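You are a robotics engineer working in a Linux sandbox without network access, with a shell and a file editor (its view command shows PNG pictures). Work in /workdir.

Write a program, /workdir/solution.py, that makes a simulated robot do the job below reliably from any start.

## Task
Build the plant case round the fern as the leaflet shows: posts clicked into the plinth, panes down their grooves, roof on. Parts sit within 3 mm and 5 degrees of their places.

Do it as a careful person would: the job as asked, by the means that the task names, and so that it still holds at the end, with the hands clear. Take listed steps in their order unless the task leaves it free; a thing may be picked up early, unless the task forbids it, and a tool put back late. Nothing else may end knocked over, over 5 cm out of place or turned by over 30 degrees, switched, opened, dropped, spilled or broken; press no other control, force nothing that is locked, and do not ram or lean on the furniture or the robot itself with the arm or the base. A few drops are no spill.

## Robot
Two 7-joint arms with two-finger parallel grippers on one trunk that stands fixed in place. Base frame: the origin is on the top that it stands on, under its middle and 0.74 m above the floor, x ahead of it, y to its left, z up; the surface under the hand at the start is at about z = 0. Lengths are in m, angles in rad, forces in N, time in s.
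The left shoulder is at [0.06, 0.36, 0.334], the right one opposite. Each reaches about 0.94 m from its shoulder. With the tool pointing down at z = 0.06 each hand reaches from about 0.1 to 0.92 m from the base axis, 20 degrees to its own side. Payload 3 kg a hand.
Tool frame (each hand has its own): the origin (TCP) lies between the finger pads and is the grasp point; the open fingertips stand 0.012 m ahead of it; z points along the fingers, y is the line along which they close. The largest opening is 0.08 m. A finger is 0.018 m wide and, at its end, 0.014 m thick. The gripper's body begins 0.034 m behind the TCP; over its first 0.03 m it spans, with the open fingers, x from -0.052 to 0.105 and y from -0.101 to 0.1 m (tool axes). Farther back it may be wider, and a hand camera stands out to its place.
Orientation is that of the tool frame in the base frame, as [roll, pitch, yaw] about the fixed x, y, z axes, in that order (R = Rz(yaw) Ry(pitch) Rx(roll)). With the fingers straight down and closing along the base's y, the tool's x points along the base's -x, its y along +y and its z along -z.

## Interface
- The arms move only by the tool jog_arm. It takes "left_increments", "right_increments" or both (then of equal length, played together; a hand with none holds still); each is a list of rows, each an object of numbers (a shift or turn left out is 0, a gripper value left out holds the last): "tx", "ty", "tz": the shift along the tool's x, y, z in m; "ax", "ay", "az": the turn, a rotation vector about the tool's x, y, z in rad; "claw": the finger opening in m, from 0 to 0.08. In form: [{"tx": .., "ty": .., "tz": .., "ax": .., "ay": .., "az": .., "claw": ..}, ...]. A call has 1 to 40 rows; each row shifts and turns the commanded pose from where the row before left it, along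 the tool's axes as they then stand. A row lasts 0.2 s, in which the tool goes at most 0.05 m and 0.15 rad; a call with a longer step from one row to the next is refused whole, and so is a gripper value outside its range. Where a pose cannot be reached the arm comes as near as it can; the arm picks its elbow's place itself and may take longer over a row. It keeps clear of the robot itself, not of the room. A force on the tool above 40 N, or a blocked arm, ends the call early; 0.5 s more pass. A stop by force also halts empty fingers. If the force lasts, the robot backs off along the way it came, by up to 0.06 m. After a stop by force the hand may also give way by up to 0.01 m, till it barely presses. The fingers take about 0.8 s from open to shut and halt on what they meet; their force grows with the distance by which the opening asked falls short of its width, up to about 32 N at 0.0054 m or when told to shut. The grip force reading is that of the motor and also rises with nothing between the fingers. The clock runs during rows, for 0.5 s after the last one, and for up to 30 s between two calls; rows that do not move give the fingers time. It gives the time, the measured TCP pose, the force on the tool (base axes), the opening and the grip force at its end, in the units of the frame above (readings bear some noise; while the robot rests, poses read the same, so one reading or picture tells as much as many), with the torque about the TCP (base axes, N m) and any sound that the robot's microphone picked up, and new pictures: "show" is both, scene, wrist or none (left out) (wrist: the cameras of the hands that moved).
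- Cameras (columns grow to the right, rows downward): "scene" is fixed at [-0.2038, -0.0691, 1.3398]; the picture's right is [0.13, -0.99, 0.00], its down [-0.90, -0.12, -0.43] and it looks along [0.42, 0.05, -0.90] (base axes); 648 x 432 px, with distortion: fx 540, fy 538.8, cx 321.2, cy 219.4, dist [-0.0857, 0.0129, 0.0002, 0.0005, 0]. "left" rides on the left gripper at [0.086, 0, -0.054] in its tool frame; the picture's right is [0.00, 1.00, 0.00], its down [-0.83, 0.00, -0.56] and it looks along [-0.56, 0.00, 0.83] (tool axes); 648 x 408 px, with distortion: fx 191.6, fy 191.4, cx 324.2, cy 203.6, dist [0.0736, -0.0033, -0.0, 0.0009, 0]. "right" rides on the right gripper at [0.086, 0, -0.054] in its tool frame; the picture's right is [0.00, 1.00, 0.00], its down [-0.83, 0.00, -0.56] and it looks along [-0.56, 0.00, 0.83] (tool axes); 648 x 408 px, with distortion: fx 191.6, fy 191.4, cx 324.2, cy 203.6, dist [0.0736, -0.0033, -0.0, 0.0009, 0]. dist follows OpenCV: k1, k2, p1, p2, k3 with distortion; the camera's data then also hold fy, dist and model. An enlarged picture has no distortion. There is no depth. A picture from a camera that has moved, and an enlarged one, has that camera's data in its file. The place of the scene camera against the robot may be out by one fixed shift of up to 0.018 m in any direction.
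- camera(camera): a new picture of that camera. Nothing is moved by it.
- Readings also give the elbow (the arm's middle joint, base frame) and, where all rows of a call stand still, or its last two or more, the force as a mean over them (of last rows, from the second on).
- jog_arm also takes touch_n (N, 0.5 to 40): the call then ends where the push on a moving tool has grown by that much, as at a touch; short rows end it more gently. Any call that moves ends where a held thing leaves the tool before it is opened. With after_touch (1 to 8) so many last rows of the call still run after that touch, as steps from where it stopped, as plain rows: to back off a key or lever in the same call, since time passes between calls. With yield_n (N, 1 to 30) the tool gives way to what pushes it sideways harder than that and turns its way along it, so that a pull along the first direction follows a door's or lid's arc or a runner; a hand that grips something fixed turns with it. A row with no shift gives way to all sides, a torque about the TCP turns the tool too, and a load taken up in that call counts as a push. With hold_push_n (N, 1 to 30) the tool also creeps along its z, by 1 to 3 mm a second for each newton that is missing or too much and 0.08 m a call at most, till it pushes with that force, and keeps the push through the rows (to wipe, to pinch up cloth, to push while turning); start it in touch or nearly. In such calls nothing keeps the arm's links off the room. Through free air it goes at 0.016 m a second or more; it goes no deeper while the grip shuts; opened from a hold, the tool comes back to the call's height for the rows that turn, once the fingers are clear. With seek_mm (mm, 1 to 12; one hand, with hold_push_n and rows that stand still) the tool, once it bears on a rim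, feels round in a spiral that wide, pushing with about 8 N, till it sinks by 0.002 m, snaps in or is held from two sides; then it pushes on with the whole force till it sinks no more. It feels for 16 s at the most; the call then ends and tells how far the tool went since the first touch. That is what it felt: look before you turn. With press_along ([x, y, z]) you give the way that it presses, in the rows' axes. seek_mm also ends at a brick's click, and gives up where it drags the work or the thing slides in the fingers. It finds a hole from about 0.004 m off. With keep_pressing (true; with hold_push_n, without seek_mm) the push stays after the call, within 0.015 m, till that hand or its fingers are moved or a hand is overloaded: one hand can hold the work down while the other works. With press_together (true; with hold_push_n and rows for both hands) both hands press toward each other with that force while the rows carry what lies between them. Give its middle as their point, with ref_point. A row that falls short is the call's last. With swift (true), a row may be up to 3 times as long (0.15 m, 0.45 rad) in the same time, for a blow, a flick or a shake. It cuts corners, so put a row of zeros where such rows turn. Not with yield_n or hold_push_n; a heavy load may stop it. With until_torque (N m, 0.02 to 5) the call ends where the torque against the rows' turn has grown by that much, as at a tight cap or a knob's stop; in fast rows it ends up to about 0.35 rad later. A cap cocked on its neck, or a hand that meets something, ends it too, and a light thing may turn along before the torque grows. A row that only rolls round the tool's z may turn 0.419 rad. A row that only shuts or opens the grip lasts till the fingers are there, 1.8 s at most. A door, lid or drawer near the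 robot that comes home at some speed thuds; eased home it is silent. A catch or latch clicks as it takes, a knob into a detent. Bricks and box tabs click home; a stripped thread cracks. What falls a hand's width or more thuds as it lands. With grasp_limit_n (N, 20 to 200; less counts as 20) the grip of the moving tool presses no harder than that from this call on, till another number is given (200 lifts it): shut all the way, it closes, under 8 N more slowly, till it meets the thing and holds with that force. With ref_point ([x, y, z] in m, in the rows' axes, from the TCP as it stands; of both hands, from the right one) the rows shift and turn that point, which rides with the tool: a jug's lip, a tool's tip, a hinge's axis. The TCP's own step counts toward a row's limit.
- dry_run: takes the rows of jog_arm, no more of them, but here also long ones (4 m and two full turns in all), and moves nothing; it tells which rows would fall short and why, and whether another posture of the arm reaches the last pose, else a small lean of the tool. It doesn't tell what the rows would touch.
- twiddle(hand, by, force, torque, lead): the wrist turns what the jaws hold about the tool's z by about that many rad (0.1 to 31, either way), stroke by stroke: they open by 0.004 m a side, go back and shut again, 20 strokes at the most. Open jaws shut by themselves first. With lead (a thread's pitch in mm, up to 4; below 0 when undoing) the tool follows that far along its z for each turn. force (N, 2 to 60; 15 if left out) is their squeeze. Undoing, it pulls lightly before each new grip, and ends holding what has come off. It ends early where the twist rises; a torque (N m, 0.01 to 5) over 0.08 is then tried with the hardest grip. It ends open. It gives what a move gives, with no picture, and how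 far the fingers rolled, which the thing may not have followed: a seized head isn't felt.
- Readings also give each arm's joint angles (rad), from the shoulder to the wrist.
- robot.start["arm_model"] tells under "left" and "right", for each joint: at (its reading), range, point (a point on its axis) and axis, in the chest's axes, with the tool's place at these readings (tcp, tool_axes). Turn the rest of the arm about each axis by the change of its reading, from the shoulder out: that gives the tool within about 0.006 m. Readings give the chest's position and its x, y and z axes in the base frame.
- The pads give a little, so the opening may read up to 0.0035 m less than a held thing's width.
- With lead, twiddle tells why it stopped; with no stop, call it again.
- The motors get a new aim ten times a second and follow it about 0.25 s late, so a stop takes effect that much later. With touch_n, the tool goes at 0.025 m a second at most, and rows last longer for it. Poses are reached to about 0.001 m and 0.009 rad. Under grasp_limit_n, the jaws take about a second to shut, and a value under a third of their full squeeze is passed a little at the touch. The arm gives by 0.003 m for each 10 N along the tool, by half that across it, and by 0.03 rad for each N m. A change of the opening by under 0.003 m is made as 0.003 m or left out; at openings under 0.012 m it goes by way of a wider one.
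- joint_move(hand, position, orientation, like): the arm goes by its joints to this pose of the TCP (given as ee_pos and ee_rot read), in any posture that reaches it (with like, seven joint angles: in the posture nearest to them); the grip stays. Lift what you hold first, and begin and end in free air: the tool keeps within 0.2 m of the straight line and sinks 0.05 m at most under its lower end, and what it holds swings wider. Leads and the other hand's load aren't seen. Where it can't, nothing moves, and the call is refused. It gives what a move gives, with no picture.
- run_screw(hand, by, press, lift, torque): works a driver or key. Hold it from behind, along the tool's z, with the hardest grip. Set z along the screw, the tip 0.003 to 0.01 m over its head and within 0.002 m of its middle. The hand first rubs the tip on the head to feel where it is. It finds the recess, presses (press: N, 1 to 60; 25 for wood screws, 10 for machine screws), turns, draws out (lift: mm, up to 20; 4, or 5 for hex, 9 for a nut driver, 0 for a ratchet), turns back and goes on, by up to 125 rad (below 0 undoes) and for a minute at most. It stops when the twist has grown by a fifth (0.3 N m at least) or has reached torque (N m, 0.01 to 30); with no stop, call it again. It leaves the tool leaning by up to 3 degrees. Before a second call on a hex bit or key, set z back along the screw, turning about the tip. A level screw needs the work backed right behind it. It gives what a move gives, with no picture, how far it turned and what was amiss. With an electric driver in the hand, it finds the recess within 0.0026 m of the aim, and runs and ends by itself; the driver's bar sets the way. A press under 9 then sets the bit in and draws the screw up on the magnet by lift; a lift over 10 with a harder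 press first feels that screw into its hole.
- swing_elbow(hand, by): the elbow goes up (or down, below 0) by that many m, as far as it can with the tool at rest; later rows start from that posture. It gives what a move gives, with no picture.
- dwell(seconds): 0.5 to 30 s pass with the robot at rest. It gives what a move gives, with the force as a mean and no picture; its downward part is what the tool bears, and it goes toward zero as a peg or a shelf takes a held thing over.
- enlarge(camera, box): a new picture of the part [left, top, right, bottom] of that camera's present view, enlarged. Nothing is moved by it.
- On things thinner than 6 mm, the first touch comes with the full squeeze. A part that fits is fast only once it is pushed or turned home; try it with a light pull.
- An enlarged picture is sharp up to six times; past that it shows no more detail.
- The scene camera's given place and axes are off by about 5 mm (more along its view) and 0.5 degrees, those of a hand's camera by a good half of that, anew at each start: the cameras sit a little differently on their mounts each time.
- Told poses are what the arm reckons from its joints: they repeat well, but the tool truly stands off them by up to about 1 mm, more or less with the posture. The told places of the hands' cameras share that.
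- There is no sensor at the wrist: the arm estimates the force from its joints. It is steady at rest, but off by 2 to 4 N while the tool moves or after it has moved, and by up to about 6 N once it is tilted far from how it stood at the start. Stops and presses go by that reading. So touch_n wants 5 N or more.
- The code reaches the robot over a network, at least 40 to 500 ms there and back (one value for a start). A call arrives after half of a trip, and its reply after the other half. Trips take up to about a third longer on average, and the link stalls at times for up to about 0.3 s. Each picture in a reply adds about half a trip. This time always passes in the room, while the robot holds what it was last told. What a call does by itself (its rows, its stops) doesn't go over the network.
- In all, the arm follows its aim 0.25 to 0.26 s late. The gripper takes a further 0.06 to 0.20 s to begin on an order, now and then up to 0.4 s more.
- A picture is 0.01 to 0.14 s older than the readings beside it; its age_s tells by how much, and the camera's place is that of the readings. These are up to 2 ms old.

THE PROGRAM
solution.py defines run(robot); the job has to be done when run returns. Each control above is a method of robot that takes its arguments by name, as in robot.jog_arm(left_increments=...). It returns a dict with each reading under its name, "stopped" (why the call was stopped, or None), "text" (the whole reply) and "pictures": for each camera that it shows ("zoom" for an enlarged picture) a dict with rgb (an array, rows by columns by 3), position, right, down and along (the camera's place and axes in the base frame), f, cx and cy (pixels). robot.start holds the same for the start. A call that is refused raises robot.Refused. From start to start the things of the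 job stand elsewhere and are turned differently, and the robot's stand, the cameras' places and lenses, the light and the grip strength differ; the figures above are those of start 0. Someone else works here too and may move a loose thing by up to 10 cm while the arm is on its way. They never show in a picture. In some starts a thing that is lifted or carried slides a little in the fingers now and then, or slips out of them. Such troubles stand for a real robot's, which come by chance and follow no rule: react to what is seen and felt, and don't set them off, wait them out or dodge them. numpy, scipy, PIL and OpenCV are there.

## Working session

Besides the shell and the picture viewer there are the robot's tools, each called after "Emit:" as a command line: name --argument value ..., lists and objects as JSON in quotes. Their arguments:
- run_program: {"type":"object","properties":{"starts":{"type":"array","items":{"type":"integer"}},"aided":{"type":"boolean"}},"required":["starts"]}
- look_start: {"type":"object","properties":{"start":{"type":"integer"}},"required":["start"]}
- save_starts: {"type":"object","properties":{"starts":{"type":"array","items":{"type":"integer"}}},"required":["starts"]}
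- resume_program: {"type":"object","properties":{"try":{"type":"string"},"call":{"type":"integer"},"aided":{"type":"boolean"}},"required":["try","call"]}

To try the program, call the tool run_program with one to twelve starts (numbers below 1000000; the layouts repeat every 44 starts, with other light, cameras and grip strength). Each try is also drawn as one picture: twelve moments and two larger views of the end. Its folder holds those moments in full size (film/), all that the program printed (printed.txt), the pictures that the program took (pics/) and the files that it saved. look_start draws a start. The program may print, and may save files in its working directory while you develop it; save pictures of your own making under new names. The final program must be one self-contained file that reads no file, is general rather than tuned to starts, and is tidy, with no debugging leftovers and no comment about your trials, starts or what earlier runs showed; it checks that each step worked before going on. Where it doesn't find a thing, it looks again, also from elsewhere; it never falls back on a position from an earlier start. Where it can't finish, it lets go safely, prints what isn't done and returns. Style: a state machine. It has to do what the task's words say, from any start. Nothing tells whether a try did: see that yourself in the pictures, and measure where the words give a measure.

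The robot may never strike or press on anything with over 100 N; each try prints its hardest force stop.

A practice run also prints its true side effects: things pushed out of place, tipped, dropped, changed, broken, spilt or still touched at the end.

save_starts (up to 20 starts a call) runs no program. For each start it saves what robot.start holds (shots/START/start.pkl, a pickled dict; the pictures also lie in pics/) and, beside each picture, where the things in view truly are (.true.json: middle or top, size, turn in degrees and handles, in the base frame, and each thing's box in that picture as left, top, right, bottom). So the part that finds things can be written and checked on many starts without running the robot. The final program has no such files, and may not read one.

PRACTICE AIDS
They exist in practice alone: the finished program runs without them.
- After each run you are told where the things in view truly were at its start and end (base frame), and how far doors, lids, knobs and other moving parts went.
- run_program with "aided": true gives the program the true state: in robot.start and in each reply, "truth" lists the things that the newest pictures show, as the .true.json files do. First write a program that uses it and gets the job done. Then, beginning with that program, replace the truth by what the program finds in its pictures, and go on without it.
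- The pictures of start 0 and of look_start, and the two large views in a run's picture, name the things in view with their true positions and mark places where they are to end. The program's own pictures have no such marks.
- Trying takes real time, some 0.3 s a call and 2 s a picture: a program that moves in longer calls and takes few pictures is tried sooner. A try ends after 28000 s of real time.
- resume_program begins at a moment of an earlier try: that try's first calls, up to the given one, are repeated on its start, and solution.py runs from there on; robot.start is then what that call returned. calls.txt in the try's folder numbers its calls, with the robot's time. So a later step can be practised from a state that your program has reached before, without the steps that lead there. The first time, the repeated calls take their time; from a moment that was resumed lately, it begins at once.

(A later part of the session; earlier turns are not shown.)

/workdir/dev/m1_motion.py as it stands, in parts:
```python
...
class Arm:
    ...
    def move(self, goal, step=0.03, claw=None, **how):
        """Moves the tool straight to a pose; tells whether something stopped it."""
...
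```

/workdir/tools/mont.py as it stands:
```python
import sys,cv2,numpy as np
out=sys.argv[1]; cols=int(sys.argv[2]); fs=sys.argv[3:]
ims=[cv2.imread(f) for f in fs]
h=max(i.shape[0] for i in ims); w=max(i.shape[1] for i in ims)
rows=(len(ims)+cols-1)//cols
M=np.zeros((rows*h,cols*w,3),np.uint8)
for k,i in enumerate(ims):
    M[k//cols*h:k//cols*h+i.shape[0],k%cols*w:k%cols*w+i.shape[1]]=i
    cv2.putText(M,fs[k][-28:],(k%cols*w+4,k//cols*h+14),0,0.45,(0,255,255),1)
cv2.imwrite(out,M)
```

```bash
cd /workdir; cut -c1-210 runs/012_start37/printed.txt | sed 's/the force on the tool changed by as much as was asked; the commanded pose.*/TOUCH/' | head -170
```

```text
1 joint_move left t 162.9 [0.4791, 0.1662, 0.4827] [-2.92, -0.064, 3.136] F [-0.6, -0.6, 1.1] o 0.0399   [ 0.003   0.001  -0.006  -0.0035  0.0005  0.0065 -0.0055]
2 joint_move left t 165.0 [0.3929, 0.3595, 0.7919] [3.138, 0.642, -3.14] F [-2.3, -0.8, 1.1] o 0.0399   [-0.002  0.     0.003  0.003 -0.003 -0.003  0.003]
3 joint_move right t 168.9 [0.4332, -0.3249, 0.2019] [-3.14, -0.001, -1.574] F [-0.7, 1.5, -0.2] o 0.0801   [ 0.0228 -0.0015 -0.0234  0.0016 -0.013  -0.0017  0.0159]
4 jog_arm right t 170.1 [0.4332, -0.3249, 0.2019] [-3.14, -0.001, -1.574] F [-0.6, 1.5, -0.4] o 0.0303   
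   TRUTH long pane [([0.434, -0.325, 0.075], -90.0, 1, [0.009, 0.14])] aim [ 0.4335 -0.325 ]
7 jog_arm right t 171.8 [0.4339, -0.325, 0.1319] [3.141, -0.002, -1.565] F [-0.9, -1.5, -0.8] o 0.0303   
8 jog_arm right t 172.6 [0.4336, -0.325, 0.1317] [3.141, -0.002, -1.574] F [-1.4, -0.7, -0.2] o 0.0303   
      err mm [ 0.1  0.  -0.3] mrad [-1.999   0.5959 -3.2043]
10 jog_arm right t 173.6 [0.4338, -0.3252, 0.1325] [-3.14, -0.001, -1.572] F [-0.7, -0.1, 2.0] o 0.008   
   TRUTH long pane [([0.434, -0.325, 0.075], -90.0, 0, [0.009, 0.14])] aim [ 0.4335 -0.325 ]
12 jog_arm right t 175.1 [0.4327, -0.3254, 0.1815] [-3.141, -0.002, -1.574] F [-1.6, -0.3, -1.2] o 0.008   
13 joint_move right t 177.3 [0.2452, -0.0897, 0.4101] [3.103, 0.126, -0.241] F [-1.3, 1.0, -1.5] o 0.008   [ 0.0078 -0.0006 -0.0055  0.0003 -0.0058 -0.0011  0.0074]
14 joint_move right t 179.2 [0.3843, 0.0768, 0.3102] [3.141, 0.002, 0.211] F [-1.8, -0.2, -0.7] o 0.008   [ 0.0561  0.0002 -0.0567 -0.0027  0.0021  0.0031 -0.0031]
15 jog_arm right t 179.9 [0.3844, 0.0768, 0.287] [3.141, 0.002, 0.209] F [-1.3, -0.1, -1.6] o 0.008   
      err mm [-0.1253  0.1111  0.    ] mrad [-0.9951  1.8333 -0.4389]
16 jog_arm right t 180.7 [0.3849, 0.0767, 0.2865] [3.141, -0.007, 0.209] F [-1.8, 0.7, -0.6] o 0.008   
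      err mm [ 0.3747  0.0111 -0.5   ] mrad [ 0.8741 -6.9704 -0.4416]
17 jog_arm right t 181.4 [0.3851, 0.0768, 0.2876] [3.141, 0.002, 0.21] F [-1.4, 2.1, -1.2] o 0.008   
      err mm [0.5747 0.1111 0.6   ] mrad [-0.996   1.8328  0.5611]
   TRUTH long pane [([0.385, 0.077, 0.229], 12.0, 0, [0.164, 0.295])] aim [0.3845 0.0767]
20 jog_arm right t 183.2 [0.3844, 0.0767, 0.2673] [3.141, 0.002, 0.21] F [-2.0, 0.1, 1.3] o 0.008   
   TRUTH long pane [([0.384, 0.077, 0.209], 12.0, 0, [0.143, 0.275])] aim [0.3845 0.0767]
22 jog_arm right t 189.2 [0.3842, 0.0773, 0.1456] [3.141, 0.0, 0.21] F [-1.5, -0.4, 1.5] o 0.008 stopped in row 20 (right hand): TOUCH
   TRUTH long pane [([0.384, 0.077, 0.088], 12.0, 0, [0.022, 0.153])] aim [0.3845 0.0767]
24 jog_arm right t 190.2 [0.3844, 0.0773, 0.1455] [3.141, 0.0, 0.21] F [-3.7, -1.6, 9.2] o 0.008   
   TRUTH long pane [([0.384, 0.077, 0.088], 12.0, 0, [0.022, 0.153])] aim [0.3845 0.0767]
26 jog_arm right t 191.1 [0.3842, 0.0773, 0.1455] [3.141, 0.0, 0.21] F [0.1, -1.2, 2.8] o 0.008   
27 jog_arm right t 192.1 [0.3843, 0.0773, 0.1446] [3.141, 0.0, 0.21] F [-0.7, -0.5, 0.7] o 0.0299   
28 jog_arm right t 193.7 [0.3848, 0.0764, 0.2145] [3.141, 0.0, 0.21] F [-1.4, -0.3, -1.4] o 0.0299   
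   TRUTH long pane [([0.384, 0.077, 0.088], 12.0, 0, [0.022, 0.153])] aim [0.3845 0.0767]
30 joint_move right t 195.9 [0.4883, -0.3256, 0.2022] [3.142, 0.0, -1.571] F [-2.0, 0.5, -1.7] o 0.0299   [ 0.0646 -0.0025 -0.0684  0.0011 -0.0158  0.0009  0.0097]
31 jog_arm right t 196.7 [0.4883, -0.3253, 0.202] [3.142, -0.002, -1.569] F [-2.1, 0.4, -1.6] o 0.0299   
   TRUTH long pane [([0.489, -0.325, 0.075], -90.0, 1, [0.009, 0.14])] aim [ 0.4885 -0.325 ]
34 jog_arm right t 198.3 [0.4884, -0.3242, 0.1322] [-3.142, -0.002, -1.567] F [0.0, 0.3, 0.5] o 0.0299   
35 jog_arm right t 199.1 [0.4886, -0.3254, 0.132] [-3.141, -0.002, -1.576] F [-1.1, 1.1, 0.5] o 0.0299   
      err mm [ 0.1 -0.4  0. ] mrad [-2.0015 -0.5874 -5.2031]
37 jog_arm right t 200.3 [0.4887, -0.3253, 0.132] [-3.141, 0.005, -1.576] F [-1.4, 0.8, 0.8] o 0.008   
   TRUTH long pane [([0.489, -0.325, 0.075], -90.0, 1, [0.009, 0.14])] aim [ 0.4885 -0.325 ]
39 jog_arm right t 202.1 [0.4881, -0.3252, 0.1821] [-3.142, -0.003, -1.569] F [-0.9, 2.0, -1.6] o 0.008   
40 joint_move right t 204.4 [0.4082, -0.0376, 0.3104] [-3.138, -0.002, 0.208] F [-1.1, -0.3, 0.3] o 0.008   [ 0.0409 -0.0011 -0.0377  0.0019 -0.0049 -0.0036  0.0076]
41 jog_arm right t 205.2 [0.4096, -0.039, 0.2862] [3.136, -0.002, 0.206] F [-0.7, -0.5, -0.5] o 0.008   
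      err mm [ 0.6451 -0.7565 -0.8   ] mrad [-5.06   -3.1104 -3.4451]
42 jog_arm right t 206.0 [0.4094, -0.0383, 0.2872] [-3.138, 0.007, 0.215] F [-1.7, -1.0, -1.9] o 0.008   
      err mm [ 0.4451 -0.0565  0.2   ] mrad [2.0376 7.5997 5.5479]
43 jog_arm right t 206.8 [0.4091, -0.0384, 0.2867] [3.14, -0.002, 0.208] F [-2.1, 0.4, -2.0] o 0.008   
      err mm [ 0.1451 -0.1565 -0.3   ] mrad [-1.1437 -2.2866 -1.4411]
   TRUTH long pane [([0.409, -0.038, 0.229], 12.0, 1, [0.163, 0.295])] aim [ 0.4095 -0.0407]
46 jog_arm right t 208.3 [0.4095, -0.0375, 0.2805] [3.14, -0.002, 0.208] F [-2.7, -0.3, -1.3] o 0.008 stopped in row 4 (right hand): TOUCH
   TRUTH long pane [([0.409, -0.038, 0.223], 12.0, 0, [0.157, 0.288])] aim [ 0.4095 -0.0407]
48 jog_arm right t 232.0 [0.4106, -0.0329, 0.2] [3.135, -0.038, 0.272] F [-1.4, -0.5, 0.2] o 0.008  {'the right tool went since the first touch': [0.0014, 0.0047, -0.0795]} 
t: 232.0
left_ee_pos: [0.3929, 0.3595, 0.7918]
left_ee_rot: [3.14, 0.642, -3.14]
left_contact_force: [-1.5, -0.5, 1.0]
left_mean force: [-1.47, -0.4, 1.13]
left_moment: [-0.27, -0.01, 0.1]
left_opening: 0.0399
left_finger_force: 0.1
left_joint angles: [-0.002, -0.7, 0.003, 1.703, -0.002, 1.497, 0.003]
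left_elbow: [-0.0811, 0.3603, 0.6288]
right_ee_pos: [0.4106, -0.0329, 0.2]
right_ee_rot: [3.135, -0.038, 0.272]
right_contact_force: [-1.4, -0.5, 0.2]
right_mean force: [-2.79, -0.45, 4.31]
right_moment: [0.15, -0.04, 0.11]
right_opening: 0.008
right_finger_force: 29.7
right_joint angles: [0.538, -0.01, 0.218, 2.471, -0.035, 0.651, -2.63]
right_elbow: [0.117, -0.3051, 0.651]
right joints allow a turn about the tool's z of: [4.712, -0.873]
the right tool went since the first touch: [0.0014, 0.0047, -0.0795]
chest position: [-0.0, 0.0002, 0.3341]
chest axes: [[1.0, 0.0, 0.0], [0.0, 1.0, 0.0], [0.0, 0.0, 1.0]]
   TRUTH long pane [([0.422, -0.03, 0.145], 16.0, 12, [0.065, 0.224])] aim [ 0.4095 -0.0407]
50 jog_arm right t 236.2 [0.4114, -0.0329, 0.1564] [3.137, -0.038, 0.272] F [1.3, 0.4, -1.0] o 0.008 stopped in row 18 (right hand): TOUCH
   TRUTH long pane [([0.423, -0.03, 0.101], 16.0, 12, [0.022, 0.18])] aim [ 0.4095 -0.0407]
52 jog_arm right t 237.3 [0.4118, -0.0331, 0.1563] [3.138, -0.035, 0.272] F [0.7, 0.4, 7.7] o 0.008   
   TRUTH long pane [([0.423, -0.03, 0.101], 16.0, 12, [0.022, 0.18])] aim [ 0.4095 -0.0407]
54 jog_arm right t 238.2 [0.4114, -0.0329, 0.1564] [3.136, -0.038, 0.272] F [1.2, 0.8, 1.1] o 0.008   
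55 jog_arm right t 239.5 [0.4114, -0.0329, 0.1562] [3.135, -0.037, 0.272] F [-1.1, 0.7, -1.9] o 0.0299   
56 jog_arm right t 240.9 [0.4105, -0.0337, 0.2255] [3.137, -0.038, 0.272] F [-2.1, 0.5, -1.8] o 0.0299   
   TRUTH long pane [([0.432, -0.027, 0.088], 18.0, 1, [0.022, 0.153])] aim [ 0.4095 -0.0407]
58 joint_move right t 243.8 [0.3784, -0.325, 0.2021] [-3.138, -0.004, -1.574] F [-1.8, 0.2, -0.2] o 0.0299   [ 0.0555  0.045  -0.0573  0.0087 -0.0581 -0.044   0.049 ]
59 jog_arm right t 244.5 [0.3785, -0.3249, 0.2021] [-3.138, -0.003, -1.573] F [-1.5, 0.2, -0.1] o 0.0299   
   TRUTH short pane [([0.379, -0.325, 0.075], -90.0, 1, [0.009, 0.14])] aim [ 0.3785 -0.325 ]
62 jog_arm right t 246.1 [0.3788, -0.3248, 0.1321] [3.141, 0.005, -1.572] F [-2.2, -0.7, 0.9] o 0.0299   
63 jog_arm right t 246.9 [0.3776, -0.3248, 0.1322] [-3.14, -0.003, -1.564] F [-1.9, -0.3, -0.1] o 0.0299   
      err mm [-0.9  0.2  0.2] mrad [-2.9946 -1.6028  6.7987]
65 jog_arm right t 248.2 [0.3777, -0.3248, 0.1322] [-3.138, -0.003, -1.564] F [-1.5, -0.2, -0.2] o 0.0075   
   TRUTH short pane [([0.379, -0.325, 0.075], -90.0, 1, [0.009, 0.14])] aim [ 0.3785 -0.325 ]
67 jog_arm right t 249.6 [0.3791, -0.3256, 0.1821] [3.135, 0.004, -1.574] F [-1.6, 0.5, -0.2] o 0.008   
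68 joint_move right t 251.0 [0.4499, -0.2948, 0.2426] [-3.11, 0.061, -1.569] F [0.5, 1.1, -0.7] o 0.008   [ 0.0153  0.0127 -0.0187 -0.0028 -0.0204 -0.0011  0.0118]
69 joint_move right t 253.2 [0.4754, 0.0347, 0.3096] [3.141, 0.0, -1.363] F [-2.1, 0.9, 0.4] o 0.008   [ 0.0136 -0.0007 -0.015   0.0008  0.0008 -0.0002  0.0015]
70 jog_arm right t 253.9 [0.4754, 0.0347, 0.288] [-3.14, -0.002, -1.362] F [-2.5, 0.5, -0.8] o 0.008   
      err mm [0.1482 0.0671 1.    ] mrad [-1.6258 -1.9732 -0.6416]
71 jog_arm right t 254.7 [0.4757, 0.0348, 0.2867] [3.141, 0.0, -1.363] F [-2.7, 0.2, -1.3] o 0.008   
      err mm [ 0.4482  0.1671 -0.3   ] mrad [-0.1227  0.5798 -1.6432]
72 jog_arm right t 255.4 [0.4745, 0.0346, 0.2865] [3.141, 0.0, -1.363] F [-2.4, 0.2, 0.1] o 0.008   
      err mm [-0.7518 -0.0329 -0.5   ] mrad [-0.1227  0.5798 -1.6432]
   TRUTH short pane [([0.475, 0.035, 0.229], -78.0, 1, [0.163, 0.295])] aim [0.4753 0.0346]
75 jog_arm right t 257.1 [0.4749, 0.0347, 0.2763] [3.141, -0.002, -1.363] F [-2.2, 0.0, 1.7] o 0.008 stopped in row 5 (right hand): TOUCH
   TRUTH short pane [([0.475, 0.035, 0.219], -78.0, 0, [0.153, 0.284])] aim [0.4753 0.0346]
77 jog_arm right t 274.2 [0.4797, 0.0329, 0.2754] [-3.14, 0.014, -1.37] F [-2.3, 6.3, 8.9] o 0.008  {'the right tool went since the first touch': [0.0046, -0.0023, -0.0009]} 
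t: 274.2
left_ee_pos: [0.3928, 0.3595, 0.7919]
left_ee_rot: [3.14, 0.642, -3.14]
left_contact_force: [-1.2, -0.7, 0.8]
left_mean force: [-1.29, -0.6, 0.98]
left_moment: [-0.26, 0.05, 0.08]
left_opening: 0.0399
left_finger_force: 0.1
left_joint angles: [-0.002, -0.7, 0.003, 1.703, -0.002, 1.497, 0.003]
left_elbow: [-0.0811, 0.3601, 0.6291]
right_ee_pos: [0.4797, 0.0329, 0.2754]
right_ee_rot: [-3.14, 0.014, -1.37]
right_contact_force: [-2.3, 6.3, 8.9]
right_mean force: [-1.89, 2.12, 7.59]
right_moment: [0.25, 0.24, -0.01]
right_opening: 0.008
right_finger_force: 30.0
right_joint angles: [0.201, 0.159, 0.567, 2.053, -0.091, 0.949, -0.956]
right_elbow: [0.167, -0.2929, 0.635]
right joints allow a turn about the tool's z of: [2.967, -3.142]
the right tool went since the first touch: [0.0046, -0.0023, -0.0009]
chest position: [-0.0, 0.0002, 0.3341]
chest axes: [[1.0, 0.0, 0.0002], [0.0, 1.0, 0.0], [-0.0002, 0.0, 1.0]]
   TRUTH short pane [([0.478, 0.033, 0.219], -79.0, 2, [0.153, 0.285])] aim [0.4753 0.0346]
79 jog_arm right t 275.3 [0.4799, 0.0334, 0.2752] [-3.14, 0.01, -1.37] F [-2.9, 0.7, 0.6] o 0.008 stopped in row 2 (right hand): TOUCH
   TRUTH short pane [([0.478, 0.034, 0.219], -78.0, 2, [0.153, 0.285])] aim [0.4753 0.0346]
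81 jog_arm right t 276.4 [0.4801, 0.034, 0.2749] [-3.14, 0.005, -1.368] F [-3.4, 0.7, 7.8] o 0.008   
   TRUTH short pane [([0.478, 0.034, 0.219], -78.0, 2, [0.153, 0.284])] aim [0.4753 0.0346]
83 jog_arm right t 277.2 [0.4803, 0.0335, 0.2751] [3.141, 0.011, -1.37] F [-3.2, 0.5, 3.0] o 0.008   
84 jog_arm right t 278.2 [0.4804, 0.0335, 0.2739] [3.141, 0.011, -1.37] F [-2.4, 0.7, 0.4] o 0.0299   
85 jog_arm right t 279.6 [0.4794, 0.0333, 0.3444] [-3.14, 0.011, -1.37] F [-2.3, 0.0, 0.7] o 0.0299   
   TRUTH short pane [] aim [0.4753 0.0346]
87 joint_move right t 282.5 [0.3927, -0.3598, 0.7924] [3.142, 0.64, 3.142] F [-2.2, 1.3, 0.9] o 0.0299   [-0.002  0.     0.002  0.     0.002  0.001  0.   ]
88 joint_move left t 285.3 [0.565, 0.007, 0.5686] [2.972, 0.276, 2.339] F [-1.2, -1.8, 2.1] o 0.0399   [-0.0649 -0.0018  0.0639  0.0018 -0.0014  0.0025  0.0022]
89 joint_move left t 287.9 [0.3244, -0.3238, 0.2014] [3.14, -0.002, 1.569] F [0.6, -1.3, 1.5] o 0.0399   [-0.0109  0.0013  0.0127  0.0037 -0.0129  0.002   0.0023]
90 jog_arm left t 289.7 [0.3235, -0.3248, 0.2024] [3.14, -0.002, 1.569] F [-0.6, -0.9, 2.5] o 0.0299   
   TRUTH short pane [([0.324, -0.325, 0.075], -90.0, 1, [0.009, 0.14])] aim [ 0.3235 -0.325 ]
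93 jog_arm left t 291.2 [0.3234, -0.3256, 0.1315] [3.14, -0.003, 1.569] F [-0.3, -0.5, 2.4] o 0.0299   
94 jog_arm left t 292.0 [0.3237, -0.3243, 0.1314] [-3.139, 0.005, 1.575] F [-1.0, -0.6, 2.0] o 0.0299   
      err mm [ 0.2  0.7 -0.6] mrad [-5.0054  2.5821  4.1972]
96 jog_arm left t 293.3 [0.3238, -0.3248, 0.1319] [-3.139, 0.005, 1.575] F [-0.9, -0.5, 1.9] o 0.008   
   TRUTH short pane [([0.324, -0.325, 0.075], -90.0, 0, [0.009, 0.14])] aim [ 0.3235 -0.325 ]
98 jog_arm left t 294.8 [0.3235, -0.325, 0.1824] [-3.139, 0.005, 1.575] F [0.1, -0.9, 1.0] o 0.008   
99 joint_move left t 297.3 [0.3186, 0.0018, 0.3099] [-3.138, -0.002, 1.777] F [-0.4, -1.8, 1.1] o 0.008   [ 0.0135  0.0009 -0.0144  0.0009 -0.0009  0.004  -0.0023]
100 jog_arm left t 298.1 [0.3188, 0.0008, 0.2869] [3.136, -0.002, 1.785] F [-1.0, -1.1, 2.3] o 0.008   
      err mm [ 0.0518 -0.5671 -0.1   ] mrad [ 3.1311 -5.0472  4.7586]
101 jog_arm left t 298.8 [0.3188, 0.0007, 0.2869] [3.141, 0.003, 1.779] F [-0.5, -0.5, 2.0] o 0.008   
      err mm [ 0.0518 -0.6671 -0.1   ] mrad [-2.812  -1.2017 -1.2349]
102 jog_arm left t 299.6 [0.3186, 0.002, 0.2876] [3.141, 0.003, 1.78] F [-0.2, -0.6, 1.0] o 0.008   
      err mm [-0.1482  0.6329  0.6   ] mrad [-2.8114 -1.2031 -0.2349]
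   TRUTH short pane [([0.319, 0.002, 0.23], -78.0, 0, [0.164, 0.295])] aim [0.3187 0.0014]
105 jog_arm left t 301.4 [0.3189, 0.0023, 0.2672] [-3.14, 0.003, 1.78] F [-0.3, -1.9, 3.4] o 0.008   
   TRUTH short pane [([0.319, 0.002, 0.21], -78.0, 0, [0.144, 0.275])] aim [0.3187 0.0014]
107 jog_arm left t 307.3 [0.3192, 0.0017, 0.1451] [3.141, 0.003, 1.78] F [-1.4, -0.4, 3.4] o 0.008 stopped in row 20 (left hand): TOUCH
   TRUTH short pane [([0.319, 0.002, 0.088], -78.0, 0, [0.022, 0.153])] aim [0.3187 0.0014]
109 jog_arm left t 308.4 [0.3193, 0.0015, 0.1451] [3.14, 0.005, 1.78] F [-2.4, 0.7, 13.9] o 0.008   
   TRUTH short pane [([0.319, 0.002, 0.088], -78.0, 0, [0.022, 0.153])] aim [0.3187 0.0014]
111 jog_arm left t 309.2 [0.3185, 0.0019, 0.1453] [3.141, 0.005, 1.78] F [-1.3, -0.2, 5.5] o 0.008   
112 jog_arm left t 310.2 [0.3185, 0.0019, 0.1441] [3.141, 0.005, 1.78] F [-1.5, -1.2, 2.5] o 0.0299   
113 jog_arm left t 311.6 [0.3184, 0.0018, 0.2142] [3.141, 0.005, 1.779] F [-0.5, -2.4, 1.6] o 0.0299   
   TRUTH short pane [([0.319, 0.002, 0.088], -78.0, 0, [0.022, 0.153])] aim [0.3187 0.0014]
115 joint_move left t 314.0 [0.4519, 0.3025, 0.175] [3.14, 0.002, 3.054] F [-1.1, -1.6, 1.0] o 0.0299   [-0.0353 -0.0006  0.0394  0.0005  0.0091 -0.0012 -0.0042]
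116 jog_arm left t 315.9 [0.4518, 0.3031, 0.1749] [3.14, 0.002, 3.054] F [-1.2, -1.4, 0.7] o 0.05   
   TRUTH hipped roof [([0.452, 0.303, 0.047], 175.0, 0, [0.009, 0.085])] aim [0.452 0.303]
119 jog_arm left t 317.7 [0.4522, 0.3029, 0.0748] [3.14, 0.0, 3.054] F [-0.5, -0.2, 1.4] o 0.05   
121 jog_arm left t 319.0 [0.4513, 0.3027, 0.0749] [3.14, 0.002, 3.054] F [-0.3, 0.1, 1.3] o 0.0219   
122 jog_arm left t 321.0 [0.4527, 0.3037, 0.1751] [-3.14, -0.005, 3.055] F [0.5, -1.8, -0.1] o 0.0219   
```

```bash
cd /workdir
R=runs/012_start37; python3 tools/mont.py view/m1.png 2 $R/pane1_a.png $R/pane1_b2.png $R/pane1_c.png $R/pane1_cz.png $R/pane3_c.png $R/pane3_cz.png
```

```text
(no output)
```

View /workdir/view/m1.png

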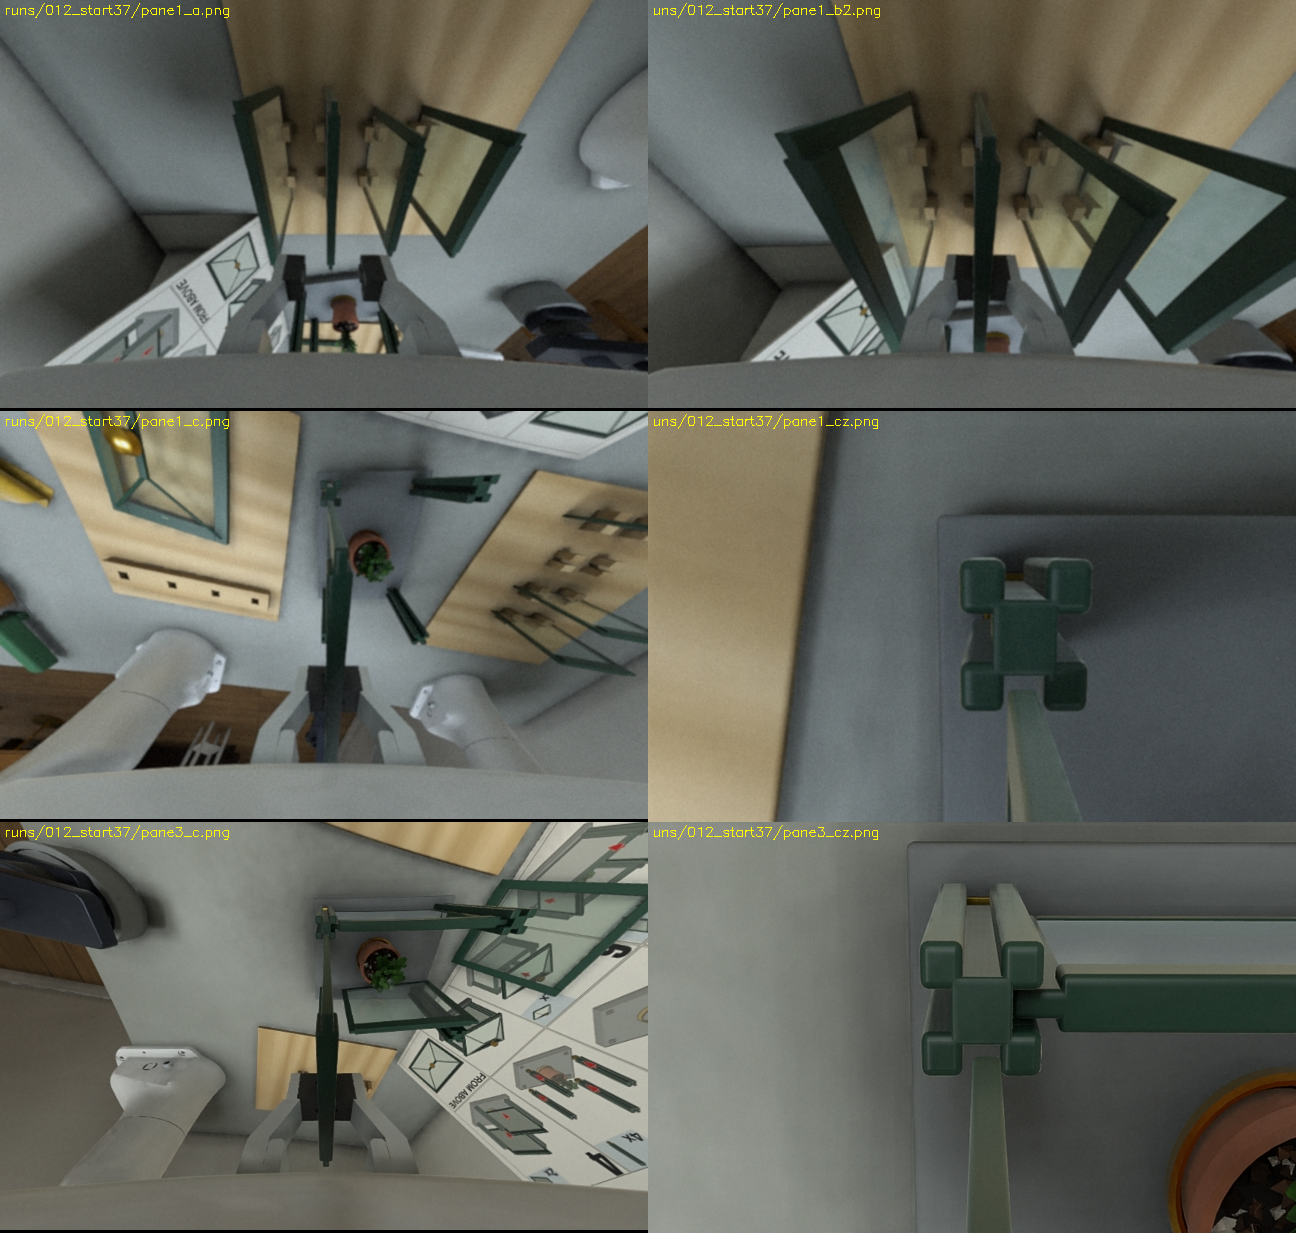

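```bash
cd /workdir; R=runs/012_start37; python3 tools/mont.py view/m1.png 2 $R/roof_a.png $R/roof_az.png $R/roof_b2.png $R/roof_c.png
```

```text
(no output)
```

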